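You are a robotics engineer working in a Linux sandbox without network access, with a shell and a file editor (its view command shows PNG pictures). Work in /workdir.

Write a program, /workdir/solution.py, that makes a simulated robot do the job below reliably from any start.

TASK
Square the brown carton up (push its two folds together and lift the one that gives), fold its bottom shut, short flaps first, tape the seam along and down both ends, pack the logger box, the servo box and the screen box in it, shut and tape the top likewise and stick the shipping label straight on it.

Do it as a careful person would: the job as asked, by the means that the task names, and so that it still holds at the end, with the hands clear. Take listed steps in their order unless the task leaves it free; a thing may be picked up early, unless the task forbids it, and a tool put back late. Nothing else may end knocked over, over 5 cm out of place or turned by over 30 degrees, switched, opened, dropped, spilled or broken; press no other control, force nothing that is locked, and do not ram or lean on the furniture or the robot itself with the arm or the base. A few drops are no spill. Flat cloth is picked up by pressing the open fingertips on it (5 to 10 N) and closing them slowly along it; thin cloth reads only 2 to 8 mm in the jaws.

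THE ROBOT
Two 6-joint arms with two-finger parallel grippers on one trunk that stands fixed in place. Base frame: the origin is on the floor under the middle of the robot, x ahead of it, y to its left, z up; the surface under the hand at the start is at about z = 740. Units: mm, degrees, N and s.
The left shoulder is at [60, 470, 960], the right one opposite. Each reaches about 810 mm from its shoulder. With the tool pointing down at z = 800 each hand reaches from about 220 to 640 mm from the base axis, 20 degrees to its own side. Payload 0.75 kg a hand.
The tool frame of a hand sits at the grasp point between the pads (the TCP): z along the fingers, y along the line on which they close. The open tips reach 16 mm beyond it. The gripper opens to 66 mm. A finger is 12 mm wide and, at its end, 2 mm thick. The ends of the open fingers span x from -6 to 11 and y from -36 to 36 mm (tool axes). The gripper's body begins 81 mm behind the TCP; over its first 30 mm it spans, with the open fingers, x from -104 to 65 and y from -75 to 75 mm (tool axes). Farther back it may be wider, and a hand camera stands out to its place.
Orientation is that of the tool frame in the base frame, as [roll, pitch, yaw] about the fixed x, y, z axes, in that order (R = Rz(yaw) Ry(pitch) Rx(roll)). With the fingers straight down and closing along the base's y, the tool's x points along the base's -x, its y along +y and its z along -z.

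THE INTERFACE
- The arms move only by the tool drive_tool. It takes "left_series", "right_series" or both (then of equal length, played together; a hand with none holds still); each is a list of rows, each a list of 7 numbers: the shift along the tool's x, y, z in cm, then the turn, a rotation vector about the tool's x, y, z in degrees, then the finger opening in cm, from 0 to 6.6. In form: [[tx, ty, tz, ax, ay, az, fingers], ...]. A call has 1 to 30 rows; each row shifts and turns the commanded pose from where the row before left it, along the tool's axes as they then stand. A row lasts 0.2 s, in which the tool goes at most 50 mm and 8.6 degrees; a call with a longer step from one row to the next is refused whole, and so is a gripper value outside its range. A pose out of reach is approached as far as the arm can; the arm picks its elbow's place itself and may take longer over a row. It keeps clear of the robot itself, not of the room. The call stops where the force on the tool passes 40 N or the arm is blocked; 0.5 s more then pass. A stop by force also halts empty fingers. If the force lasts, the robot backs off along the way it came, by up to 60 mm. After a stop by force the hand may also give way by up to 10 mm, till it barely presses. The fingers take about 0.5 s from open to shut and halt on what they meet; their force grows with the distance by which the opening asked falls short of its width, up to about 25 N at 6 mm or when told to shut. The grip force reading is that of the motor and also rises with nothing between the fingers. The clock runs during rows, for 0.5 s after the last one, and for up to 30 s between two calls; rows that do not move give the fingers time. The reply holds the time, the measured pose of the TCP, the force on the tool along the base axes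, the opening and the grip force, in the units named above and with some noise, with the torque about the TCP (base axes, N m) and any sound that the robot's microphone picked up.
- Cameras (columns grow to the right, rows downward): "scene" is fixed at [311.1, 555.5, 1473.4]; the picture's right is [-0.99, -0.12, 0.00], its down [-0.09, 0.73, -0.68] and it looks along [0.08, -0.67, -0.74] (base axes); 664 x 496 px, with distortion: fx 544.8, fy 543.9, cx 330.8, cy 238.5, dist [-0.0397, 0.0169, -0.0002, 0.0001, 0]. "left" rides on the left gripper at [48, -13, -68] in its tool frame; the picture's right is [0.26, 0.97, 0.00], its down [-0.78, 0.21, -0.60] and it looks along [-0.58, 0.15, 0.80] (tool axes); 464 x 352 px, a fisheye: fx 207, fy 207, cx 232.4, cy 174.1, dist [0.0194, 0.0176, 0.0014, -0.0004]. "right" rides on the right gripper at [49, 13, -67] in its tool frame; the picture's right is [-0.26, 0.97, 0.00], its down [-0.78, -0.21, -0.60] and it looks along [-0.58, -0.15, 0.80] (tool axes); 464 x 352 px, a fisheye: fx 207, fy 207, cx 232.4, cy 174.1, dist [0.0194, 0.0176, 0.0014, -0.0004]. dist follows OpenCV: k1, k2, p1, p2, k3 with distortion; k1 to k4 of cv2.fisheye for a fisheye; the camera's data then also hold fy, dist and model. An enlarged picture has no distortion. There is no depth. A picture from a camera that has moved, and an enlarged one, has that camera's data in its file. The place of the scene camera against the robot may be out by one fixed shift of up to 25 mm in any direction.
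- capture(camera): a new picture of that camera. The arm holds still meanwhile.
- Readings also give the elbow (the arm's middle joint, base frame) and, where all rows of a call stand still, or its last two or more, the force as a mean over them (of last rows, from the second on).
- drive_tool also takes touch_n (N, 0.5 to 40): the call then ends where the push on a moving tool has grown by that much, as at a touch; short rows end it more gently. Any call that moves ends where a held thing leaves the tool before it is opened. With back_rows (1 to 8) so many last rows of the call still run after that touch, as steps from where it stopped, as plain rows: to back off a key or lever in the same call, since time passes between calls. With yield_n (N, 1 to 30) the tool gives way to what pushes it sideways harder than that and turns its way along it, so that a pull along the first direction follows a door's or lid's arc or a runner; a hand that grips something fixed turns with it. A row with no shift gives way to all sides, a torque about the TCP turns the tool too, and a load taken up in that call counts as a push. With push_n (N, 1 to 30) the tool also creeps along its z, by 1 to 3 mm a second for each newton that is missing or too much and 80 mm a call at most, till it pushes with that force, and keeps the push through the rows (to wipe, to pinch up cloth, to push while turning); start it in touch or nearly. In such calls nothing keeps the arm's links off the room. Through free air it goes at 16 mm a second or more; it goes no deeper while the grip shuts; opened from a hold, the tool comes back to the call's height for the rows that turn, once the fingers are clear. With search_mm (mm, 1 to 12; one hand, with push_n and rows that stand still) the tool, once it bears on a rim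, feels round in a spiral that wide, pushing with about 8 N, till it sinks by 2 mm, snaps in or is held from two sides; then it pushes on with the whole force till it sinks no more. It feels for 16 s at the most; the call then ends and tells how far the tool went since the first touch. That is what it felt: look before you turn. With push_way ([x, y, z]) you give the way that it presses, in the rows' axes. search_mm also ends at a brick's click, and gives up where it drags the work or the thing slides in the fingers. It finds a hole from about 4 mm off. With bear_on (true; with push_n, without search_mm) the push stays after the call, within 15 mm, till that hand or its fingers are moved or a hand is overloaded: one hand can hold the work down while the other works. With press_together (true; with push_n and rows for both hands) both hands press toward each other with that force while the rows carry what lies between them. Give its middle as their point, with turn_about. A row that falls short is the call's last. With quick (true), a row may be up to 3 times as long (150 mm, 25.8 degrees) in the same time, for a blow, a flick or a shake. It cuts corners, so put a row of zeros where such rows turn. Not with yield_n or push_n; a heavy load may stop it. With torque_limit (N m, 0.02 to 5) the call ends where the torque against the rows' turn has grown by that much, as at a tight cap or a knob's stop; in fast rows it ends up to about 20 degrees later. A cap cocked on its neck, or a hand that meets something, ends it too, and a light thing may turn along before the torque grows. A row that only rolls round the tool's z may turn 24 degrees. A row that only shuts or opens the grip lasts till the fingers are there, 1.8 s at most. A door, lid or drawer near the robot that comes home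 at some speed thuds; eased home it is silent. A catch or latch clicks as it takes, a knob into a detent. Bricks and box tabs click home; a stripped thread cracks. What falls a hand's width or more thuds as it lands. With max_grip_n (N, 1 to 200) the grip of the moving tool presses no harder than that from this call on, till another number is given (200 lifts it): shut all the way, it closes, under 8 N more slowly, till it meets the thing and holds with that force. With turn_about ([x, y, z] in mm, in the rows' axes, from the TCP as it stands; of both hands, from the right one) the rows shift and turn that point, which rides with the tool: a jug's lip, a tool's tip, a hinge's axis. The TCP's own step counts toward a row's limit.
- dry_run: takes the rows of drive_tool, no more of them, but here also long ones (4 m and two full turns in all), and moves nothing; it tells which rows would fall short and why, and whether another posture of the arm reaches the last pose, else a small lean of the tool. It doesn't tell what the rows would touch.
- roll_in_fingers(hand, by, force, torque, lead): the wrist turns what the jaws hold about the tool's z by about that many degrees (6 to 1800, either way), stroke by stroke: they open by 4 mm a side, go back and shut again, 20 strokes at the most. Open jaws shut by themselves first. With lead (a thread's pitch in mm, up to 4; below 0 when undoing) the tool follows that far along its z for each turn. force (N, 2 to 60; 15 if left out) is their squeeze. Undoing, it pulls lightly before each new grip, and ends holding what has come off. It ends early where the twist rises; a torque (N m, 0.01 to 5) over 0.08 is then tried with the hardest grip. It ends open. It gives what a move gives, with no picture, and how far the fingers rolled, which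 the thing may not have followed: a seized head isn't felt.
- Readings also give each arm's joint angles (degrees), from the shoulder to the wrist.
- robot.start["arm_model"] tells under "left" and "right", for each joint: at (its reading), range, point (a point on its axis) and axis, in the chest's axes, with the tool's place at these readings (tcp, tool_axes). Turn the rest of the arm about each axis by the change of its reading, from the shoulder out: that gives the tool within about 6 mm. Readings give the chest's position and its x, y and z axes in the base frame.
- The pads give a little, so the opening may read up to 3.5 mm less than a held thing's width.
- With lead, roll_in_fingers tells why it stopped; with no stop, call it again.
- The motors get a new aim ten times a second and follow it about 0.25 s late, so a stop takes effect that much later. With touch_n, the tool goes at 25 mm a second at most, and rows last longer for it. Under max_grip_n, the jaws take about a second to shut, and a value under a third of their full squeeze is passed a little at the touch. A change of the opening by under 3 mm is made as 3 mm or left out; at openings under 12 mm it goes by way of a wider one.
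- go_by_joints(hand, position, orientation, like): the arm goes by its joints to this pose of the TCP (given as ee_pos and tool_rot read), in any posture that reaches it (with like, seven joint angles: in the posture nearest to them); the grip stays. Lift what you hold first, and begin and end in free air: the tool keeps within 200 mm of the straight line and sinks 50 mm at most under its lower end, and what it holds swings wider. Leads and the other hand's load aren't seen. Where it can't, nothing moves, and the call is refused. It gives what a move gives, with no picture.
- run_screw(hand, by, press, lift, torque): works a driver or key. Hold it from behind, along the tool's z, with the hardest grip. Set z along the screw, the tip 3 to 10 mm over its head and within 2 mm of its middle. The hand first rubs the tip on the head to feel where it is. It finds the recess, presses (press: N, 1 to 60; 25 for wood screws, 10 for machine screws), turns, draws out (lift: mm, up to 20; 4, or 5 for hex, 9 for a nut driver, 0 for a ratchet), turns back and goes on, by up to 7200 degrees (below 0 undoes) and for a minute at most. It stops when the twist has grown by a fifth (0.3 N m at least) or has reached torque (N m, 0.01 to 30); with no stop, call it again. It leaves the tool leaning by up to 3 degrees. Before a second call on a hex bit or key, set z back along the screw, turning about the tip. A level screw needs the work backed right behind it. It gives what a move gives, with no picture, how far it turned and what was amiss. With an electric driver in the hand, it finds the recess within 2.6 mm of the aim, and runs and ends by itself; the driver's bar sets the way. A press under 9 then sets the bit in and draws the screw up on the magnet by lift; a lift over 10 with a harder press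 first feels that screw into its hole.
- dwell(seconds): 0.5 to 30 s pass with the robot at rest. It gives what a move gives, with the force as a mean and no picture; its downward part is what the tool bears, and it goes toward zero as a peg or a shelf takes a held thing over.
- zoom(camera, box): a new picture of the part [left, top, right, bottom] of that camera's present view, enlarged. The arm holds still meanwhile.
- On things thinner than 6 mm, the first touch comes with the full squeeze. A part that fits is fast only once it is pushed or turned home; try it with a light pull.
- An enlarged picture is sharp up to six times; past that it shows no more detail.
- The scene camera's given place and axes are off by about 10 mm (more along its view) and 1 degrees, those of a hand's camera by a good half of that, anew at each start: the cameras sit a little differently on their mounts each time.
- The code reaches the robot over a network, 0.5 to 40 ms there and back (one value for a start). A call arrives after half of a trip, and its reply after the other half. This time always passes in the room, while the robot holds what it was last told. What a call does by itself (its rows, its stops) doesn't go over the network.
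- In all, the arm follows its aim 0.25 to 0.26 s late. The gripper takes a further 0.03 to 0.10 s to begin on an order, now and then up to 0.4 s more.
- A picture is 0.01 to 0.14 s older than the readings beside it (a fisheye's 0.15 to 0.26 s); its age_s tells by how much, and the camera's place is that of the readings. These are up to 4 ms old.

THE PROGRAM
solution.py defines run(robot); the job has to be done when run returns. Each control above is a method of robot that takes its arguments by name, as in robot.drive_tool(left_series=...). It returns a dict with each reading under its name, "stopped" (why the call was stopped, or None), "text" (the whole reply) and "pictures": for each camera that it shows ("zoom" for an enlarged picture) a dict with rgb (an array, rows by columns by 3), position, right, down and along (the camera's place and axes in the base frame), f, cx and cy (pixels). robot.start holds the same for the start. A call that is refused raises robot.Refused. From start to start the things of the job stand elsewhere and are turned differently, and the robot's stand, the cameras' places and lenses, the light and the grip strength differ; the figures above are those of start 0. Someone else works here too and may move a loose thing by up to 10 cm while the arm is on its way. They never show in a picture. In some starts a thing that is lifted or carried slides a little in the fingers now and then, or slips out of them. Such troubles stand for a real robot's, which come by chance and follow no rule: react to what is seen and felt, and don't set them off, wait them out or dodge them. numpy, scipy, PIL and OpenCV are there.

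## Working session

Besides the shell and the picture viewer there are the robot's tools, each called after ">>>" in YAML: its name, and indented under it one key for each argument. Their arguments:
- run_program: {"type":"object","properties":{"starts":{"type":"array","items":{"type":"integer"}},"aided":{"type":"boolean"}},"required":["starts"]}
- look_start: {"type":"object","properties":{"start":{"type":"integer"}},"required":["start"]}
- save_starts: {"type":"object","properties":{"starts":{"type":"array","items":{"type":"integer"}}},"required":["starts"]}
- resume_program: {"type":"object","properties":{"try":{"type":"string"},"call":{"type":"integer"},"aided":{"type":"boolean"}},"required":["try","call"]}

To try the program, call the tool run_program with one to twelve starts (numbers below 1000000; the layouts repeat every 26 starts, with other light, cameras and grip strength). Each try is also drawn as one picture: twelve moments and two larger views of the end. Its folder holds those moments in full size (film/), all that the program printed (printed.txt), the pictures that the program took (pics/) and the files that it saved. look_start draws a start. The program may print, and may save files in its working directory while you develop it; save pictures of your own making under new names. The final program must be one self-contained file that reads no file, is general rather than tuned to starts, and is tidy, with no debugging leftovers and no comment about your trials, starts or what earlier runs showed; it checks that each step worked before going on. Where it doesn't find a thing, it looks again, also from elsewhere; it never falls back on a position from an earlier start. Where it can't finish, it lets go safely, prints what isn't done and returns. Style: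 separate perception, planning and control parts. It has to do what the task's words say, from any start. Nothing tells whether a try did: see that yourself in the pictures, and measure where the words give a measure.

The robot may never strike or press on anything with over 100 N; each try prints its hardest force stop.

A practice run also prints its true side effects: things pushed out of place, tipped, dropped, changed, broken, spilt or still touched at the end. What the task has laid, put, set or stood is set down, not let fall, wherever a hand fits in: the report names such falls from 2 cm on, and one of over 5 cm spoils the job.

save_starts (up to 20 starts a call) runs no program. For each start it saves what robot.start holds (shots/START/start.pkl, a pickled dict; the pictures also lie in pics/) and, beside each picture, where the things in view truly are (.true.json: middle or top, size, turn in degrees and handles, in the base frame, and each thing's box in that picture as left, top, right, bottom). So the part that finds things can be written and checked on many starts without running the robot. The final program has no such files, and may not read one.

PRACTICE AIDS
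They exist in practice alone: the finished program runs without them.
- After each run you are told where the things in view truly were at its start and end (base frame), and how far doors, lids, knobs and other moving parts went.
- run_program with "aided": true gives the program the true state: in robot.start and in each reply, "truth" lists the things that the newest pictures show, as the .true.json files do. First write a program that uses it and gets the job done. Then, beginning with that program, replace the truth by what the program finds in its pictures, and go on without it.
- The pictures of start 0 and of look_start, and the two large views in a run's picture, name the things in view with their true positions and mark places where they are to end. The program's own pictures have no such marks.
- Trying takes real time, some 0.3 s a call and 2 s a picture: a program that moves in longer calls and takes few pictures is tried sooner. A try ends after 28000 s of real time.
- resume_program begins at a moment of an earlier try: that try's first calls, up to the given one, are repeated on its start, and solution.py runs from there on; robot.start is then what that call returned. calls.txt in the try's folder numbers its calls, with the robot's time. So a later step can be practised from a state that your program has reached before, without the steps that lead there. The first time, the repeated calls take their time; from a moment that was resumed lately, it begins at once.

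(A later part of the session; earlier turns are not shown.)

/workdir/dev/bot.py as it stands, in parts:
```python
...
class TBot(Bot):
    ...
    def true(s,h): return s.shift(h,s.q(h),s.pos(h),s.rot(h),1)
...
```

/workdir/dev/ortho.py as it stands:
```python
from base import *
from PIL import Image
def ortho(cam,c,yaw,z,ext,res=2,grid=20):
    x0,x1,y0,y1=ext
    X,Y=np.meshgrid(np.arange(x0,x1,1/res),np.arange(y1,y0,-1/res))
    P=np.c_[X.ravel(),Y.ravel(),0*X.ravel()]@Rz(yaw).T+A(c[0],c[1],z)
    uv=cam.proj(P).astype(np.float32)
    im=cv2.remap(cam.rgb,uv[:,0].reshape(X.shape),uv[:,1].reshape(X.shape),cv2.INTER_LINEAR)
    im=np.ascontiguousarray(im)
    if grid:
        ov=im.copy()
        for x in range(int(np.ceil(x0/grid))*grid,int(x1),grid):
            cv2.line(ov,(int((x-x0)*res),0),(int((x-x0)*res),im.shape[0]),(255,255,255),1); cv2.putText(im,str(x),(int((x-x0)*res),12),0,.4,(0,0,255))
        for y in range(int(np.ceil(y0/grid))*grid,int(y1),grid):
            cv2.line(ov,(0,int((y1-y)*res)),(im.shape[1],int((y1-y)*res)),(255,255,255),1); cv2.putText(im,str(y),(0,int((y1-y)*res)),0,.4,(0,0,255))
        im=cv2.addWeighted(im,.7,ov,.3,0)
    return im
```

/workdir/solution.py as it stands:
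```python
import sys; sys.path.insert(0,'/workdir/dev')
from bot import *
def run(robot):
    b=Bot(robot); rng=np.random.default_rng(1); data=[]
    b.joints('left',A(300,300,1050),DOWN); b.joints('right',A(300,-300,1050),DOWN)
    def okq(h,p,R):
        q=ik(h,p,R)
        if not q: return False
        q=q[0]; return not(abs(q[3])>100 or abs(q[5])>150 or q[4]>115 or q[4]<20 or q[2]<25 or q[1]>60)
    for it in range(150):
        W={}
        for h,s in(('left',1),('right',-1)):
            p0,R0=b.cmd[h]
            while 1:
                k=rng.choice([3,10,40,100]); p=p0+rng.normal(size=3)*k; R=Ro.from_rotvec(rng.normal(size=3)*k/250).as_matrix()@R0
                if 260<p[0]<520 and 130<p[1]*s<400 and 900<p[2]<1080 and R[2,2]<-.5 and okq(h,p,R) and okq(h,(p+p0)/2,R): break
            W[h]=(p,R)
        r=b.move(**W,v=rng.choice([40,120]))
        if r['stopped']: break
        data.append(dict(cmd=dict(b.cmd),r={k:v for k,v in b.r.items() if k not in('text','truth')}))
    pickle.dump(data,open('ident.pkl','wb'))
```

```bash
cd /workdir && cat dev/base.py && cat dev/bot.py && ls runs
```

```text
"""exploration library"""
import numpy as np, pickle, glob, os, cv2
from scipy.spatial.transform import Rotation as Ro, Slerp
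np.set_printoptions(precision=1, suppress=True, linewidth=200)
A=lambda *a: np.array(a,float)
def unit(v): v=np.asarray(v,float); return v/np.linalg.norm(v)
def rpy(r): return Ro.from_euler('xyz',r,degrees=True).as_matrix()
def torpy(R): return Ro.from_matrix(R).as_euler('xyz',degrees=True)
def rot(ax,deg): return Ro.from_rotvec(unit(ax)*np.radians(deg)).as_matrix()
def Rz(d): return rot([0,0,1],d)
def Ry(d): return rot([0,1,0],d)
def Rx(d): return rot([1,0,0],d)
def rv(R): return np.degrees(Ro.from_matrix(R).as_rotvec())
def frame(z,x=None,y=None):
    z=unit(z)
    if x is not None:
        x=np.asarray(x,float); x=unit(x-z*(x@z)); y=np.cross(z,x)
    else:
        y=np.asarray(y,float); y=unit(y-z*(y@z)); x=np.cross(y,z)
    return np.c_[x,y,z]
DOWN=np.diag([-1.,1,-1])
# ---- kinematics
L1=np.hypot(300,60); L2=300.0; L3=199.7
def ik(side,p,R):
    """all joint solutions [j1,j2,j4,j5,j6,j7] (elbow up)"""
    s=1 if side=='left' else -1
    S=A(60,470*s,960); w=p-R[:,2]*L3-S
    d=np.linalg.norm(w); az=np.degrees(np.arctan2(w[1],w[0]))
    if d>L1+L2-1: return []
    el=np.arctan2(w[2],np.hypot(w[0],w[1]))
    a1=np.arccos((L1**2+d*d-L2**2)/(2*L1*d)); a2=np.arccos((L2**2+d*d-L1**2)/(2*L2*d))
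    up=np.degrees(el+a1); fo=np.degrees(el-a2)
    j2=90-11.31-up; j4=90-fo-j2+(-0.0)
    F=Rz(az)@Ry(-fo)   # x along forearm
    T=F.T@R
    z=T[:,2]; out=[]
    for sg in (1,-1):
        j6=sg*np.degrees(np.arccos(np.clip(z[0],-1,1)))
        j5=np.degrees(np.arctan2(sg*z[1],-sg*z[2]))
        G=(Rx(j5)@Ry(j6)).T@T
        j7=np.degrees(np.arctan2(G[2,1],G[1,1]))
        out.append(A(-s*az,j2,j4,-s*j5,j6,s*-j7*-1*-1))
    return out
class Cam:
    def __init__(s,p):
        s.p=np.array(p['position'],float); s.R=np.c_[p['right'],p['down'],p['along']].astype(float)
        s.f=p['f']; s.fy=p.get('fy',s.f); s.cx=p['cx']; s.cy=p['cy']; s.model=p.get('model'); s.dist=np.array(p.get('dist',[0]*5),float); s.rgb=p.get('rgb')
        s.K=np.array([[s.f,0,s.cx],[0,s.fy,s.cy],[0,0,1.]])
    def pc(s,Q):
        Q=np.atleast_2d(Q)
        if s.model=='fisheye':
            r=np.hypot(Q[:,0],Q[:,1])+1e-9; t=np.arctan2(r,Q[:,2]); k=s.dist
            td=t*(1+k[0]*t**2+k[1]*t**4+k[2]*t**6+k[3]*t**8); x=Q[:,0]/r*td; y=Q[:,1]/r*td
        else:
            x=Q[:,0]/Q[:,2]; y=Q[:,1]/Q[:,2]; k=s.dist; r2=x*x+y*y; g=1+k[0]*r2+k[1]*r2**2+k[4]*r2**3
            x,y=x*g+2*k[2]*x*y+k[3]*(r2+2*x*x), y*g+k[2]*(r2+2*y*y)+2*k[3]*x*y
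        return np.c_[s.f*x+s.cx,s.fy*y+s.cy]
    def proj(s,P): return s.pc((np.atleast_2d(P)-s.p)@s.R)
    def rayc(s,uv):
        uv=np.atleast_2d(np.array(uv,float)); x=(uv[:,0]-s.cx)/s.f; y=(uv[:,1]-s.cy)/s.fy
        if s.model=='fisheye':
            td=np.hypot(x,y)+1e-9; t=td.copy(); k=s.dist
            for _ in range(12): t=td/(1+k[0]*t**2+k[1]*t**4+k[2]*t**6+k[3]*t**8)
            return np.c_[np.sin(t)*x/td,np.sin(t)*y/td,np.cos(t)]
        q=cv2.undistortPoints(uv.reshape(-1,1,2),s.K,s.dist).reshape(-1,2); d=np.c_[q,np.ones(len(q))]
        return d/np.linalg.norm(d,axis=1)[:,None]
    def ray(s,uv): return s.rayc(uv)@s.R.T
    def onz(s,uv,z):
        d=s.ray(uv); return s.p+d*((z-s.p[2])/d[:,2])[:,None]
def loadcam(path):
    import json
    from PIL import Image
    p=json.load(open(path.replace('.png','.json'))); p['rgb']=np.array(Image.open(path).convert('RGB')); return Cam(p)
class Bot:
    def __init__(s,robot):
        s.robot=robot; s.r=dict(robot.start); s.n=0; s.mem={}; s.truth={}
        s.cmd={}; s.grip={}
        st=None
        if robot.start.get('clock',1)>0:
            best=1e9
            for f in sorted(glob.glob('/workdir/runs/*/states.pkl'),key=os.path.getmtime)[-60:]:
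                with open(f,'rb') as fh:
                    while True:
                        try: e=pickle.load(fh)
                        except Exception: break
                        d=abs(e['clock']-s.r['clock'])+np.abs(e['pos']-s.key()).sum()*.1
                        if d<=best: best=d; st=e
            print('resumed; match',round(best,2),'call',st['n'])
        if st: s.cmd,s.grip,s.mem,s.n,s.truth=st['cmd'],st['grip'],st['mem'],st['n'],st['truth']
        else:
            for h in ('left','right'): s.cmd[h]=(s.pos(h),s.rot(h)); s.grip[h]=66.
        s.upd(robot.start)
    def key(s): return np.r_[s.r['left_ee_pos'],s.r['right_ee_pos']]
    def upd(s,r):
        for t in r.get('truth',[]) or []: s.truth[t['name']]=t
    def save(s):
        with open('states.pkl','ab') as f: pickle.dump(dict(clock=s.r['clock'],pos=s.key(),cmd=s.cmd,grip=s.grip,mem=s.mem,n=s.n,truth=s.truth),f)
    def pos(s,h): return np.array(s.r[h+'_ee_pos'],float)
    def rot(s,h): return rpy(s.r[h+'_tool_rot'])
    def force(s,h): return np.array(s.r[h+'_contact_force'],float)
    def call(s,name,**k):
        s.n+=1
        r=getattr(s.robot,name)(**k)
        if 'clock' in r: s.r=r
        s.upd(r)
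        return r
    def show(s,tag='',hs=('left','right')):
        t=f'[{s.n}] {tag} t={s.r["clock"]}'
        for h in hs: t+=f' | {h[0].upper()} {s.pos(h)} e{s.pos(h)-s.cmd[h][0]} r{rv(s.rot(h)@s.cmd[h][1].T)} F{s.force(h)} g{s.r[h+"_finger_gap"]}'
        print(t, s.r['stopped'] or '')
    def joints(s,h,p,R,like=None):
        k=dict(hand=h,position=[float(v) for v in p],orientation=[float(v) for v in torpy(R)])
        if like is not None: k['like']=[float(v) for v in like]
        r=s.call('go_by_joints',**k); s.cmd[h]=(np.array(p,float),R); s.save(); return r
    def move(s,left=None,right=None,v=150,w=35,hold=0,**opt):
        """left/right: waypoint (p,R[,grip]) or list of them (same number); None entries keep"""
        W={h:(x if isinstance(x,list) else [x]) for h,x in (('left',left),('right',right)) if x is not None}
        P={h:[(s.cmd[h][0],s.cmd[h][1],s.grip[h])] for h in W}
        for i in range(max(len(x) for x in W.values())):
            seg={}; n=1
            for h in W:
                p0,R0,g0=P[h][-1]; wp=W[h][min(i,len(W[h])-1)]
                p1=p0 if wp[0] is None else np.array(wp[0],float); R1=R0 if wp[1] is None else wp[1]; g1=wp[2] if len(wp)>2 else g0
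                r=rv(R0.T@R1); seg[h]=(p0,R0,p1,r,g1)
                n=max(n,int(np.ceil(np.linalg.norm(p1-p0)/(v*.2)-1e-6)),int(np.ceil(np.linalg.norm(r)/(w*.2)-1e-6)))
            for h,(p0,R0,p1,r,g1) in seg.items():
                for k in range(1,n+1): P[h].append((p0+(p1-p0)*k/n,R0@Ro.from_rotvec(np.radians(r)*k/n).as_matrix(),g1))
        for h in P: P[h]+=[P[h][-1]]*hold
        N=len(next(iter(P.values())))-1
        for a in range(0,N,30):
            k={}
            for h in P:
                k[h+'_series']=[[*map(float,P[h][i][1].T@(P[h][i+1][0]-P[h][i][0])/10),*map(float,rv(P[h][i][1].T@P[h][i+1][1])),float(P[h][i+1][2])/10] for i in range(a,min(a+30,N))]
            r=s.call('drive_tool',**k,**opt)
            for h in P:
                e=P[h][min(a+30,N)]; s.grip[h]=e[2]
                s.cmd[h]=(s.pos(h),s.rot(h)) if r['stopped'] else e[:2]
            s.save()
            if r['stopped']: print('STOP',r['stopped']); break
        return r
    def gripper(s,h,g,n=1,**opt): return s.move(**{h:[(None,None,g)]*n},**opt)
    def cap(s,c):
        r=s.call('capture',camera=c); s.save(); return Cam(r['pictures'][c])
    def zoom(s,c,box):
        r=s.call('zoom',camera=c,box=[int(b) for b in box]); s.save(); return Cam(r['pictures']['zoom'])
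    def zoomat(s,cam,c,P,half):
        u=cam.proj(P)[0]; H,W=cam.rgb.shape[:2]; hx=half; hy=half*.75
        u=np.clip(u,[hx,hy],[W-hx,H-hy])
        return s.zoom(c,[u[0]-hx,u[1]-hy,u[0]+hx,u[1]+hy])
    def T(s,n): return s.truth[n]
    def carton(s):
        t=s.truth; c=t.get('brown carton',{})
        o=f"   carton {c.get('centre')} yaw {c.get('yaw')} tilt {c.get('tilt')} "
        for n in sorted(t):
            if n.startswith('brown carton ') and 'now' in t[n]: o+=''.join(w[0] for w in n.split()[2:]).upper()+(n.split()[2][1] if 0 else '')+f"={t[n]['now']:.0f} "
        print(o)
from base import *
def fk(h,q):
    s=1 if h=='left' else -1
    S=A(60,470*s,960); Ru=Rz(-s*q[0])@Ry(q[1]); E=S+Ru@A(60,0,300); Rf=Ru@Ry(q[2]-90); W=E+Rf[:,0]*300
    R5=Rf@Rx(-s*q[3])@Ry(q[4]); R6=R5@Rx(-s*q[5])
    return W+R5[:,0]*199.7, R6@np.array([[0,0,1],[0,1,0],[-1,0,0.]])
CAL={0:dict(left=A(-.34,-.56,.92,1.23,-.91,-4.4),right=A(-.1,-.19,.09,-.15,.94,4.3))}
class TBot(Bot):
    """works in the true frame"""
    def __init__(s,robot,st=0):
        super().__init__(robot); s.off=CAL[st]
        if 'goal' not in s.mem:
            s.mem['goal']={h:s.true(h) for h in s.cmd}; s.mem['bias']={h:np.zeros(6) for h in s.cmd}
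        s.goal=s.mem['goal']; s.bias=s.mem['bias']
    def q(s,h): return A(*s.r[h+'_joint angles'])[[0,1,3,4,5,6]]
    def shift(s,h,q,p,R,sg):
        p0,R0=fk(h,q); p1,R1=fk(h,q+sg*s.off[h]); return p+p1-p0,R1@R0.T@R
    def true(s,h): return s.shift(h,s.q(h),s.pos(h),s.rot(h),1)
    def near(s,h,p,R,q0):
        Q=ik(h,p,R)
        if not Q: return q0
        return min(Q,key=lambda q:np.abs(q-q0)[3:].sum())
    def tocmd(s,h,p,R,q0=None):
        q=s.near(h,p,R,s.q(h) if q0 is None else q0); p,R=s.shift(h,q,p,R,-1); b=s.bias[h]
        return p+b[:3],Ro.from_rotvec(np.radians(b[3:])).as_matrix()@R
    def err(s,h):
        p,R=s.true(h); return np.r_[p-s.goal[h][0],rv(R@s.goal[h][1].T)]
    def jump(s,h,p,R,k=0):
        Q=ik(h,p,R); assert Q,('unreachable',h,p)
        q=Q[k]; s.bias[h][:]=0; s.goal[h]=(A(*p),R)
        return s.joints(h,*s.tocmd(h,A(*p),R,q),like=[q[0],q[1],0,*q[2:]])
    def go(s,left=None,right=None,**k):
        W={}
        for h,x in(('left',left),('right',right)):
            if x is None: continue
            W[h]=[]
            for wp in (x if isinstance(x,list) else [x]):
                p=s.goal[h][0] if wp[0] is None else A(*wp[0]); R=s.goal[h][1] if wp[1] is None else wp[1]
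                if not ik(h,p,R): print('UNREACH',h,p)
                s.goal[h]=(p,R); W[h].append((*s.tocmd(h,p,R),*wp[2:]))
        r=s.move(**W,**k)
        if r['stopped']:
            for h in W: s.goal[h]=s.true(h); s.bias[h][:]=0
            s.save()
        return r
    def trim(s,*hs,n=3,tol=1.5,mask=1):
        for _ in range(n):
            bad=[h for h in hs if np.linalg.norm((s.err(h)*mask)[:3])>tol or np.linalg.norm((s.err(h)*mask)[3:])>1]
            if not bad: break
            for h in bad: s.bias[h]-=np.clip(s.err(h)*mask,-12,12)*.9
            s.go(**{h:(None,None) for h in bad})
    def show(s,tag='',hs=('left','right')):
        t=f'[{s.n}] {tag}'
        with np.printoptions(precision=0):
          for h in hs: t+=f' | {h[0].upper()} {s.true(h)[0]} e{s.err(h)} F{s.force(h)} g{s.r[h+"_finger_gap"]:.0f}'
        print(t.replace('. ',' ').replace('.]',']'), 'STOP' if s.r['stopped'] else '', [l for l in s.r['text'].split('\n') if 'sound' in l or 'heard' in l or 'microph' in l] or '')
    def carton(s):
        t=s.truth; c=t.get('brown carton',{}); bw=t.get('brown carton back wall',{}).get('centre',[]); g=lambda n:(f"{t['brown carton '+n]['now']:.0f}" if 'brown carton '+n in t else '?')
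        print(f"     C {[int(x) for x in c.get('centre',[])]} y{c.get('yaw')} t{c.get('tilt')} bw{[int(x) for x in bw]} ang {g('left wall')}/{g('right wall')} bot(f,r,b,l)",*[g(w+' bottom flap') for w in('front','right','back','left')],' top',*[g(w+' top flap') for w in('front','right','back','left')])
003_start1
004_start0
005_start0
006_start0
007_start0
007_start15
007_start2
008_start0
009_start0
010_start0
011_start0
012_start0
013_start0
013_start15
```

View /workdir/start0/pics/000_scene.png

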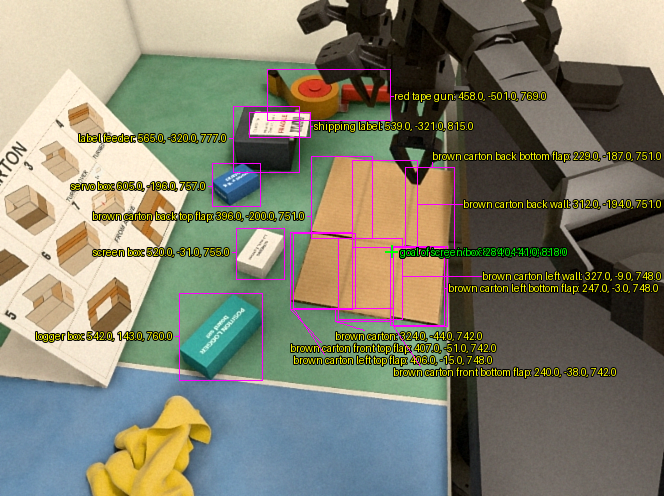

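```bash
cd /workdir && ls runs/011_start0 runs/011_start0/film; cat runs/011_start0/solution.py 2>/dev/null; cat runs/011_start0/printed.txt | tail -60; python3 -c "
import json
d=json.load(open('shots/0/pics/000_scene.true.json')) if __import__('os').path.exists('shots/0/pics/000_scene.true.json') else None
print(d)"; ls shots/0 shots/0/pics; cat dev/id.py
```

```text
runs/011_start0:
calls.txt
film
film.png
pics
printed.txt
solution.py
states.pkl

runs/011_start0/film:
00_0s.png
01_0s.png
02_5s.png
03_11s.png
04_16s.png
05_16s.png
06_20s.png
07_26s.png
08_30s.png
09_30s.png
10_36s.png
11_36s.png
import sys; sys.path.insert(0,'/workdir/dev')
from bot import *
def run(robot):
    b=TBot(robot); Z=A(0,0,1)
    tip=lambda p,R:(p-R[:,2]*16,R)
    def now(): return b.T('brown carton left wall')['now']
    tl=tr=47
    for hz in (7.5,9.5,6,11):
        b.cap('scene')
        bw=b.T('brown carton back wall'); a=A(*bw['pivot'])-A(*b.T('brown carton left wall')['centre']); u=unit(a*A(1,1,0)); v=np.cross(Z,u); c=A(*bw['centre'][:2],740)-150*u
        P=lambda a,z,w=0: c+u*a+v*w+Z*z
        RL=frame(u*np.sin(np.radians(tl))-Z*np.cos(np.radians(tl)),x=-v); RR=frame(-u*np.sin(np.radians(tr))-Z*np.cos(np.radians(tr)),x=-v)
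        if b.n<3: b.jump('left',*tip(P(-130,100),RL)); b.jump('right',*tip(P(280,100),RR))
        b.go(left=(*tip(P(-122,12),RL),0),right=(*tip(P(275,16),RR),0)); b.trim('left','right')
        b.go(left=tip(P(-116,3),RL),right=tip(P(266,hz),RR),v=40); b.trim('left','right',mask=A(0,0,1,0,0,0),tol=.6,n=5)
        out=[]
        for d in range(2,-60,-4):
            for h in('left','right'): b.bias[h][:3]-=.5*(b.err(h)[2]*Z+(b.err(h)[:3]@v)*v)
            b.go(right=tip(P(260+d,hz),RR),left=tip(P(-110-d*1.6,2),RL),v=30); f=b.force('right'); g=b.force('left')
            pv=A(*b.T('brown carton back wall')['pivot']); tp=b.true('right')[0]+RR[:,2]*16
            out.append(f"{f@u:.0f}/{g@u:.0f},z{tp[2]-pv[2]:.1f},u{(tp-pv)@u:.0f}:{now()}")
            if b.r['stopped'] or np.linalg.norm(f)>33 or np.linalg.norm(g)>34 or now()>5: break
        sc=b.cap('scene'); b.zoomat(sc,'scene',P(260,9),55); cam=b.cap('right'); b.zoomat(cam,'right',P(260,9),45); b.cap('scene')
        for k in range(8):
            b.go(right=(b.goal['right'][0]+Z*3-u*(1.5 if b.force('right')@u<33 else 0),None),v=30); f=b.force('right')
            out.append(f"^{f@u:.0f},{b.T('brown carton back wall')['pivot'][2]:.0f}:{now()}")
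            if b.r['stopped']: break
        print(hz,*out)
        if now()>5: break
        b.go(right=(b.goal['right'][0]-Z*12+u*12,None),v=30); b.go(right=tip(P(290,16),RR),left=tip(P(-130,12),RL),v=30)
STOP stopped in row 1 (left hand): the arm was blocked (hand on something outside); the commanded pose is now the measured one
7.5 1/-5,z-2.0,u3:2.0 7/-10,z-2.8,u1:2.0 12/-16,z-3.3,u1:2.0 14/-18,z-6.2,u-0:2.0 18/-21,z-5.9,u0:2.0 23/-22,z-5.9,u-0:2.0 29/-24,z-6.1,u0:2.0 33/-26,z-5.8,u0:2.0 ^1,753:2.0
9.5 3/-5,z0.6,u1:2.0 2/-6,z0.6,u2:2.0 7/-12,z-0.1,u1:2.0 11/-16,z0.1,u1:2.0 18/-21,z-0.3,u1:2.0 22/-28,z-0.2,u1:2.0 ^19,748:2.0 ^21,749:2.3 ^23,752:3.3 ^23,754:4.4 ^26,757:5.4 ^26,761:6.8 ^28,763:7.8 ^28,767:9.1
{'time_s': 0.0, 'things': [{'name': 'brown carton', 'centre': [324.0, -44.0, 742.0], 'size': [220.0, 91.0, 4.0], 'yaw': -94.0, 'tilt': 0, 'foot_top_z': [740.0, 743.0], 'box': [335, 308, 393, 321]}, {'name': 'logger box', 'centre': [542.0, 143.0, 760.0], 'size': [55.0, 120.0, 40.0], 'yaw': -27.0, 'tilt': 0, 'foot_top_z': [740.0, 780.0], 'box': [179, 293, 262, 380]}, {'name': 'brown carton inside', 'top': [284.0, -41.0, 818.0], 'size': [208.0, 138.0], 'yaw': -94.0}, {'name': 'servo box', 'centre': [605.0, -196.0, 757.0], 'size': [50.0, 75.0, 34.0], 'yaw': 141.0, 'tilt': 0, 'foot_top_z': [740.0, 774.0], 'box': [212, 163, 260, 206]}, {'name': 'screen box', 'centre': [520.0, -31.0, 755.0], 'size': [80.0, 50.0, 30.0], 'yaw': 75.0, 'tilt': 0, 'foot_top_z': [740.0, 770.0], 'box': [236, 228, 284, 279]}, {'name': 'shipping label', 'centre': [539.0, -321.0, 815.0], 'size': [76.0, 114.0, 0.0], 'yaw': -87.0, 'tilt': 0, 'foot_top_z': [814.0, 816.0], 'box': [249, 112, 310, 137]}, {'name': 'brown carton back top flap', 'centre': [396.0, -200.0, 751.0], 'handles': [[426.0, -202.0,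 751.0]], 'moves': 'turns', 'axis': [0.08, 1.0, 0.0], 'pivot': [358.0, -197.0, 751.0], 'now': 0.0, 'shut_open': [90.0, 0.0], 'box': [311, 156, 372, 238]}, {'name': 'brown carton back wall', 'centre': [312.0, -194.0, 751.0], 'moves': 'turns', 'axis': [-1.0, 0.08, 0.0], 'pivot': [304.0, -303.0, 749.0], 'now': 178.0, 'shut_open': [90.0, 0.0], 'box': [352, 160, 417, 247]}, {'name': 'brown carton back bottom flap', 'centre': [229.0, -187.0, 751.0], 'handles': [[196.0, -220.0, 751.0]], 'moves': 'turns', 'axis': [-0.08, -1.0, 0.0], 'pivot': [267.0, -190.0, 751.0], 'now': 0.0, 'shut_open': [90.0, 0.0], 'box': [405, 167, 454, 252]}, {'name': 'brown carton front top flap', 'centre': [407.0, -51.0, 742.0], 'handles': [[437.0, -53.0, 742.0]], 'moves': 'turns', 'axis': [-0.08, -1.0, 0.0], 'pivot': [369.0, -48.0, 742.0], 'now': 0.0, 'shut_open': [90.0, 0.0], 'box': [290, 232, 352, 309]}, {'name': 'label feeder', 'centre': [565.0, -320.0, 777.0], 'size': [120.0, 118.0, 75.0], 'yaw': -87.0, 'tilt': 0, 'foot_top_z': [740.0, 815.0], 'box': [233, 106, 299, 172]}, {'name': 'brown carton left top flap', 'centre': [406.0, -15.0, 748.0], 'handles': [[436.0, -18.0, 748.0]], 'moves': 'turns', 'axis': [0.08, 1.0, -0.03], 'pivot': [368.0, -12.0, 748.0], 'now': 0.0, 'shut_open': [90.0, 0.0], 'box': [293, 233, 355, 308]}, {'name': 'brown carton left wall', 'centre': [327.0, -9.0, 748.0], 'moves': 'turns', 'axis': [-1.0, 0.08, 0.0], 'pivot': [321.0, -84.0, 749.0], 'now': 2.0, 'shut_open': [90.0, 0.0], 'box': [338, 238, 402, 319]}, {'name': 'brown carton front bottom flap', 'centre': [240.0, -38.0, 742.0], 'handles': [[213.0, 0.0, 742.0]], 'moves': 'turns', 'axis': [0.08, 1.0, 0.0], 'pivot': [278.0, -41.0, 742.0], 'now': 0.0, 'shut_open': [90.0, 0.0], 'box': [393, 246, 447, 326]}, {'name': 'brown carton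 left bottom flap', 'centre': [247.0, -3.0, 748.0], 'handles': [[215.0, -25.0, 749.0]], 'moves': 'turns', 'axis': [-0.08, -1.0, 0.03], 'pivot': [285.0, -6.0, 748.0], 'now': 0.0, 'shut_open': [90.0, 0.0], 'box': [390, 247, 444, 325]}, {'name': 'red tape gun', 'centre': [458.0, -501.0, 769.0], 'size': [307.0, 125.0, 58.0], 'yaw': 3.0, 'tilt': 0, 'foot_top_z': [740.0, 798.0], 'handles': [[366.0, -523.0, 769.0]], 'box': [267, 69, 390, 120]}]}
shots/0:
pics
start.pkl

shots/0/pics:
000_left.json
000_left.png
000_left.true.json
000_right.json
000_right.png
000_right.true.json
000_scene.json
000_scene.png
000_scene.true.json
from c2 import *
from bot import fk
np.set_printoptions(precision=3)
for st in (0,15):
  D=pickle.load(open(f'../runs/013_start{st}/ident.pkl','rb'))
  for h in('left','right'):
    E=[];G=[];T=[];Q=[];QC=[]
    for d in D:
        r=d['r']; q=ik(h,A(*r[h+'_ee_pos']),rpy(r[h+'_tool_rot']))[0]; qc=ik(h,*d['cmd'][h])[0]
        pts,ax,P,tau=chain(h,q); F=A(*r[h+'_contact_force']); M=A(*r[h+'_moment'])
        t=np.cross(ax,(P-pts)/1000)@F+ax@M
        E.append(q-qc);G.append(tau);T.append(t);Q.append(q);QC.append(qc)
    E,G,T,Q,QC=map(np.array,(E,G,T,Q,QC)); dQ=np.diff(QC,axis=0,prepend=QC[:1])
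    for j in range(6):
        X=np.c_[T[:,j],G[:,j],np.ones(len(E))]; c=np.linalg.lstsq(X,E[:,j],rcond=None)[0]; 
        m=np.abs(dQ[:,j])>2; sg=np.sign(dQ[m,j]); Y=np.c_[-sg,-sg*np.abs(G[m,j]),G[m,j],np.ones(m.sum())]; c2=np.linalg.lstsq(Y,E[m,j],rcond=None)[0]
        print(st,h[0],j,'e=[tau,G,1]',c,'res',(X@c-E[:,j]).std().round(3),'sd',E[:,j].std().round(2),'| [fr,fr*G,G,1]',c2,'res',(Y@c2-E[m,j]).std().round(3),'Gmean',G[:,j].mean().round(1))
```

```bash
cd /workdir && cat dev/fit.py; cat dev/c2.py; cat solution.py; ls -la dev tmp | head -80
```

```text
from ortho import *
from scipy.optimize import least_squares
from scipy.ndimage import map_coordinates
TH=3.5
def carton_boxes(c,R,ang=2.,fl=None):
    """c,R: front wall frame (x=u toward right, y=v toward top, z=inward). returns cuboids"""
    fl=fl if fl is not None else np.zeros(8)
    a=np.radians(ang); d=A(np.cos(a),0,np.sin(a)); e=TH/2
    H=[A(-110,0,e),A(110,0,e),A(110,0,e)+150*d,A(-110,0,e)+150*d]
    out=[]
    for i in range(4):
        p,q=H[i],H[(i+1)%4]; x=unit(q-p); y=A(0,1,0); n=np.cross(x,y) # inward
        L=np.linalg.norm(q-p)/2; hv=45.5 if i%2==0 else 41.7; m=(p+q)/2-n*e
        out.append((c+R@m,R@np.c_[x,y,n],A(L,hv,e),'tan'))
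        for k,s in enumerate((-1,1)):
            t=np.radians(fl[i+4*k]); w=s*y*np.cos(t)+n*np.sin(t)
            out.append((c+R@(m+s*y*hv+w*37.5),R@np.c_[x,w,np.cross(x,w)],A(L-3.5,37.5,e),'tan'))
    return out
def hits(o,d,B,tmax=None):
    """first-hit distance of rays per cuboid"""
    T=np.full((len(B),len(d)),np.inf)
    for k,(c,R,h,_) in enumerate(B):
        oo=(o-c)@R; dd=d@R; dd=np.where(np.abs(dd)<1e-9,1e-9,dd)
        t1=(-h-oo)/dd; t2=(h-oo)/dd
        lo=np.minimum(t1,t2).max(1); hi=np.maximum(t1,t2).min(1)
        T[k]=np.where((lo<hi)&(lo>0),lo,np.inf)
    return T
def classes(rgb):
    hsv=cv2.cvtColor(cv2.GaussianBlur(rgb,(0,0),.7).astype(np.float32)/255,cv2.COLOR_RGB2HSV); h,s,v=hsv[...,0],hsv[...,1],hsv[...,2]
    return dict(tan=(h>20)&(h<50)&(s>.35)&(v>.22),green=(h>95)&(h<165)&(s>.2)&(v>.13),teal=(h>165)&(h<195)&(s>.55)&(v>.12),blue=(h>198)&(h<230)&(s>.62)&(v>.1),white=(s<.25)&(v>.4)&((h<80)|(h>300)))
def samples(cam,B,step=12):
    P=[];D=[];K=[];L=[]
    for k,(c,R,h,_) in enumerate(B):
        o=(cam.p-c)@R
        for ax in range(3):
            if h[ax]<5: continue
            i,j=(ax+1)%3,(ax+2)%3
            for si in(-1,1):
                for sj in(-1,1):
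                    if (si*o[i]>h[i])==(sj*o[j]>h[j]): continue
                    n=max(2,int(2*h[ax]/step)); l=np.zeros((n,3)); l[:,ax]=np.linspace(-1,1,n+2)[1:-1]*h[ax]; l[:,i]=si*h[i]; l[:,j]=sj*h[j]
                    L.append(l); P.append(c+l@R.T); D.append(np.tile(R[:,ax],(n,1))); K+=[k]*n
    P,D,K,L=np.vstack(P),np.vstack(D),np.array(K),np.vstack(L)
    uv=cam.proj(P); t=cam.proj(P+D)-uv; t/=np.linalg.norm(t,axis=1)[:,None]+1e-9; n=np.c_[-t[:,1],t[:,0]]
    H,W=cam.rgb.shape[:2]; ok=(uv>3).all(1)&(uv[:,0]<W-4)&(uv[:,1]<H-4)&((P-cam.p)@cam.R[:,2]>0)
    P,K,L,uv,n=P[ok],K[ok],L[ok],uv[ok],n[ok]
    Ta=hits(cam.p,cam.ray(uv+n*.15),B); Tb=hits(cam.p,cam.ray(uv-n*.15),B)
    ia,ib=np.isfinite(Ta).any(0),np.isfinite(Tb).any(0)
    ok=ia!=ib; n[ia]*=-1
    return P[ok],K[ok],L[ok],uv[ok],n[ok]
def match(cam,cls,B,K,uv,n,rng):
    s=np.arange(-rng-3,rng+3.01,.5); X=uv[:,None,:]+n[:,None,:]*s[None,:,None]; co=[X[...,1],X[...,0]]
    img=cam.rgb.astype(np.float32)
    prof=np.stack([map_coordinates(img[...,c],co,order=1,mode='nearest') for c in range(3)],-1)
    names=np.array([B[k][3] for k in K]); ins=np.zeros(X.shape[:2])
    for nm in set(names): ins[names==nm]=map_coordinates(cls[nm].astype(np.float32),co,order=1)[names==nm]
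    out=map_coordinates(cls['green'].astype(np.float32),co,order=1)
    W=dict(tan=A(1,-1,0),teal=A(-.5,-.5,1),blue=A(0,-1,1),white=A(1,-.5,0))
    f=(prof*np.array([W[x] for x in names])[:,None,:]).sum(-1)
    g=(f[:,4:-8]+f[:,5:-7]-f[:,7:-5]-f[:,8:-4])*ins[:,:-12]*out[:,12:]
    j=g.argmax(1); i=np.arange(len(j)); best=g[i,j]; jj=np.clip(j,1,g.shape[1]-2)
    a,b,c=g[i,jj-1],g[i,jj],g[i,jj+1]; d=np.clip(.5*(a-c)/(a-2*b+c-1e-6),-1,1)
    off=s[6:-6][jj]+d*.5
    return uv+n*off[:,None],best>20
def fitcam(cam,B):
    cls=classes(cam.rgb)
    for rng in (20,14,8,5,3,3):
        P,K,L,uv,n=samples(cam,B); q,ok=match(cam,cls,B,K,uv,n,rng); P,q,n=P[ok],q[ok],n[ok]
        p0,R0=cam.p.copy(),cam.R.copy()
        def res(x):
            cam.p=p0+x[:3]; cam.R=Ro.from_rotvec(np.radians(x[3:])).as_matrix()@R0
            return np.r_[((cam.proj(P)-q)*n).sum(1),x[:3]*.02,x[3:]*.05]
        r=least_squares(res,np.zeros(6),loss='soft_l1' if rng>8 else 'cauchy',f_scale=max(.4,rng/8)); e=res(r.x)[:-6]
    cov=np.linalg.inv(r.jac.T@r.jac)*.3**2
    return len(e),np.median(np.abs(e)),np.sqrt(np.diag(cov)),(P,q,n)
def world(T):
    c=A(*T['brown carton']['centre']); c[2]=741.75
    a=A(*T['brown carton back wall']['pivot'])-A(*T['brown carton left wall']['centre'])
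    B=carton_boxes(c,Rz(np.degrees(np.arctan2(a[1],a[0]))))
    for n,k in(('logger box','teal'),('servo box','blue'),('screen box','white')):
        B.append((A(*T[n]['centre']),Rz(T[n]['yaw']),A(*T[n]['size'])/2,k))
    return B
from fit import *
def chain(h,q):
    s=1 if h=='left' else -1; q=np.array(q,float)
    if len(q)==7: q=q[[0,1,3,4,5,6]]
    S=A(60,470*s,960); R1=Rz(-s*q[0]); ay=R1[:,1]
    Ru=R1@Ry(q[1]); E=S+Ru@A(60,0,300); Rf=Ru@Ry(q[2]-90); W=E+Rf[:,0]*300
    R4=Rf@Rx(-s*q[3]); R5=R4@Ry(q[4]); T=W+R5[:,0]*199.7
    pts=[S,S,E,W,W,W]; ax=[A(0,0,-s),ay,ay,-s*Rf[:,0],R4[:,1],-s*R5[:,0]]
    masses=[(.8,(S+E)/2,1),(.35,E+Rf[:,0]*100,2),(.45,E+Rf[:,0]*250,3),(.1,W+R5[:,0]*40,4),(.75,W+R5[:,0]*100,5)]
    tau=A(*[sum(ax[j]@np.cross((c-pts[j])/1000,A(0,0,-9.81*m)) for m,c,k in masses if k>=j) for j in range(6)])
    return np.array(pts),np.array(ax),T,tau
if __name__=='__main__':
  for st in (0,2,15):
    O=pickle.load(open(f'../tmp/cal{st}.pkl','rb'))
    for h in('left','right'):
        o=[x for x in O if x['h']==h and x['e']<.3 and x['n']>55]
        for mode in ('mount','offs','flex','play'):
            M=[];Y=[];Wt=[]
            for x in o:
                pts,ax,T,tau=chain(h,x['q']); Rt=x['Rt']; k=np.pi/180
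                J=np.vstack([np.cross(ax,x['p0']-pts).T*k,ax.T])
                C=np.block([[Rt,np.zeros((3,3))],[np.zeros((3,3)),Rt]])
                cols=[C]
                if mode!='mount': cols.append(J[:,:5])
                if mode in('flex','play'): cols.append((J*tau)[:,1:5])
                if mode=='play': cols.append((J*np.tanh(tau/.05))[:,[3]])
                M.append(np.hstack(cols)); Y.append(np.r_[x['p']-x['p0'],rv(x['R']@x['R0'].T)]); Wt.append(A(1,1,1,5,5,5))
            M=np.vstack(M);Y=np.concatenate(Y);Wt=np.concatenate(Wt); n=M.shape[1]
            c=np.linalg.lstsq(np.vstack([M*Wt[:,None],np.eye(n)*.1]),np.r_[Y*Wt,np.zeros(n)],rcond=None)[0]
            r=(M@c-Y).reshape(-1,6)
            with np.printoptions(precision=2): print(st,h[0],len(o),mode,'rms',np.sqrt((r[:,:3]**2).sum(1).mean()).round(1),np.sqrt((r[:,3:]**2).sum(1).mean()).round(2),c[:6].round(1),c[6:11],c[11:])
import sys; sys.path.insert(0,'/workdir/dev')
from bot import *
def run(robot):
    b=Bot(robot); rng=np.random.default_rng(1); data=[]
    b.joints('left',A(300,300,1050),DOWN); b.joints('right',A(300,-300,1050),DOWN)
    def okq(h,p,R):
        q=ik(h,p,R)
        if not q: return False
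        q=q[0]; return not(abs(q[3])>100 or abs(q[5])>150 or q[4]>115 or q[4]<20 or q[2]<25 or q[1]>60)
    for it in range(150):
        W={}
        for h,s in(('left',1),('right',-1)):
            p0,R0=b.cmd[h]
            while 1:
                k=rng.choice([3,10,40,100]); p=p0+rng.normal(size=3)*k; R=Ro.from_rotvec(rng.normal(size=3)*k/250).as_matrix()@R0
                if 260<p[0]<520 and 130<p[1]*s<400 and 900<p[2]<1080 and R[2,2]<-.5 and okq(h,p,R) and okq(h,(p+p0)/2,R): break
            W[h]=(p,R)
        r=b.move(**W,v=rng.choice([40,120]))
        if r['stopped']: break
        data.append(dict(cmd=dict(b.cmd),r={k:v for k,v in b.r.items() if k not in('text','truth')}))
    pickle.dump(data,open('ident.pkl','wb'))
dev:
total 56
drwxr-xr-x 3 agent agent 4096 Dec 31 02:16 .
drwxr-xr-x 8 agent agent 4096 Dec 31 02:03 ..
drwxr-xr-x 2 agent agent 4096 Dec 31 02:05 __pycache__
-rw-r--r-- 1 agent agent 8073 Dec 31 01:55 base.py
-rw-r--r-- 1 agent agent 3391 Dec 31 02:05 bot.py
-rw-r--r-- 1 agent agent  811 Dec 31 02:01 c1.py
-rw-r--r-- 1 agent agent 1928 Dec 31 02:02 c2.py
-rw-r--r-- 1 agent agent 1064 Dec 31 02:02 c3.py
-rw-r--r-- 1 agent agent 4622 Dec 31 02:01 fit.py
-rw-r--r-- 1 agent agent 1055 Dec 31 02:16 id.py
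-rw-r--r-- 1 agent agent  925 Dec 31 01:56 ortho.py
-rw-r--r-- 1 agent agent 1483 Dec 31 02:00 ov.py

tmp:
total 8832
drwxr-xr-x 2 agent agent    4096 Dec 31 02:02 .
drwxr-xr-x 8 agent agent    4096 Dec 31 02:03 ..
-rw-r--r-- 1 agent agent 3377731 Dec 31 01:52 all0.png
-rw-r--r-- 1 agent agent 3709426 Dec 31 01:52 all1.png
-rw-r--r-- 1 agent agent  251353 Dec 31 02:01 cal0.pkl
-rw-r--r-- 1 agent agent  308370 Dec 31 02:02 cal15.pkl
-rw-r--r-- 1 agent agent  287930 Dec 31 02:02 cal2.pkl
-rw-r--r-- 1 agent agent 1086511 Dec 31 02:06 m.png
```

```bash
cd /workdir && ls runs/00[3-6]*/pics | head -120; ls runs/011_start0/pics; cat runs/011_start0/calls.txt | tail -22 | cut -c1-200
```

```text
runs/003_start1/pics:
000_left.json
000_left.png
000_right.json
000_right.png
000_scene.json
000_scene.png
001_zoom.json
001_zoom.png
002_zoom.json
002_zoom.png
003_zoom.json
003_zoom.png
004_zoom.json
004_zoom.png
005_zoom.json
005_zoom.png
006_zoom.json
006_zoom.png
007_zoom.json
007_zoom.png
008_zoom.json
008_zoom.png

runs/004_start0/pics:
000_left.json
000_left.png
000_right.json
000_right.png
000_scene.json
000_scene.png
028_right.json
028_right.png
029_zoom.json
029_zoom.png

runs/005_start0/pics:
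000_left.json
000_left.png
000_right.json
000_right.png
000_scene.json
000_scene.png
003_scene.json
003_scene.png
004_zoom.json
004_zoom.png
005_zoom.json
005_zoom.png
006_zoom.json
006_zoom.png
008_zoom.json
008_zoom.png
010_right.json
010_right.png
011_zoom.json
011_zoom.png
014_right.json
014_right.png
015_zoom.json
015_zoom.png
017_right.json
017_right.png
018_zoom.json
018_zoom.png

runs/006_start0/pics:
000_left.json
000_left.png
000_right.json
000_right.png
000_scene.json
000_scene.png
012_right.json
012_right.png
032_right.json
032_right.png
051_left.json
051_left.png
070_left.json
070_left.png
000_left.json
000_left.png
000_right.json
000_right.png
000_scene.json
000_scene.png
001_scene.json
001_scene.png
019_scene.json
019_scene.png
020_zoom.json
020_zoom.png
021_right.json
021_right.png
022_zoom.json
022_zoom.png
023_scene.json
023_scene.png
027_scene.json
027_scene.png
041_scene.json
041_scene.png
042_zoom.json
042_zoom.png
043_right.json
043_right.png
044_zoom.json
044_zoom.png
045_scene.json
045_scene.png
29 23.3 s drive_tool
30 24.2 s drive_tool
31 24.9 s drive_tool
32 25.6 s drive_tool
33 26.5 s drive_tool
34 27.4 s drive_tool
35 28.3 s drive_tool
36 29.2 s drive_tool
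37 30.1 s drive_tool
38 30.1 s capture
39 30.2 s zoom
40 30.2 s capture
41 30.2 s zoom
42 30.2 s capture
43 30.9 s drive_tool
44 31.6 s drive_tool
45 32.4 s drive_tool
46 33.0 s drive_tool
47 33.8 s drive_tool
48 34.5 s drive_tool
49 35.2 s drive_tool
50 35.9 s drive_tool
```

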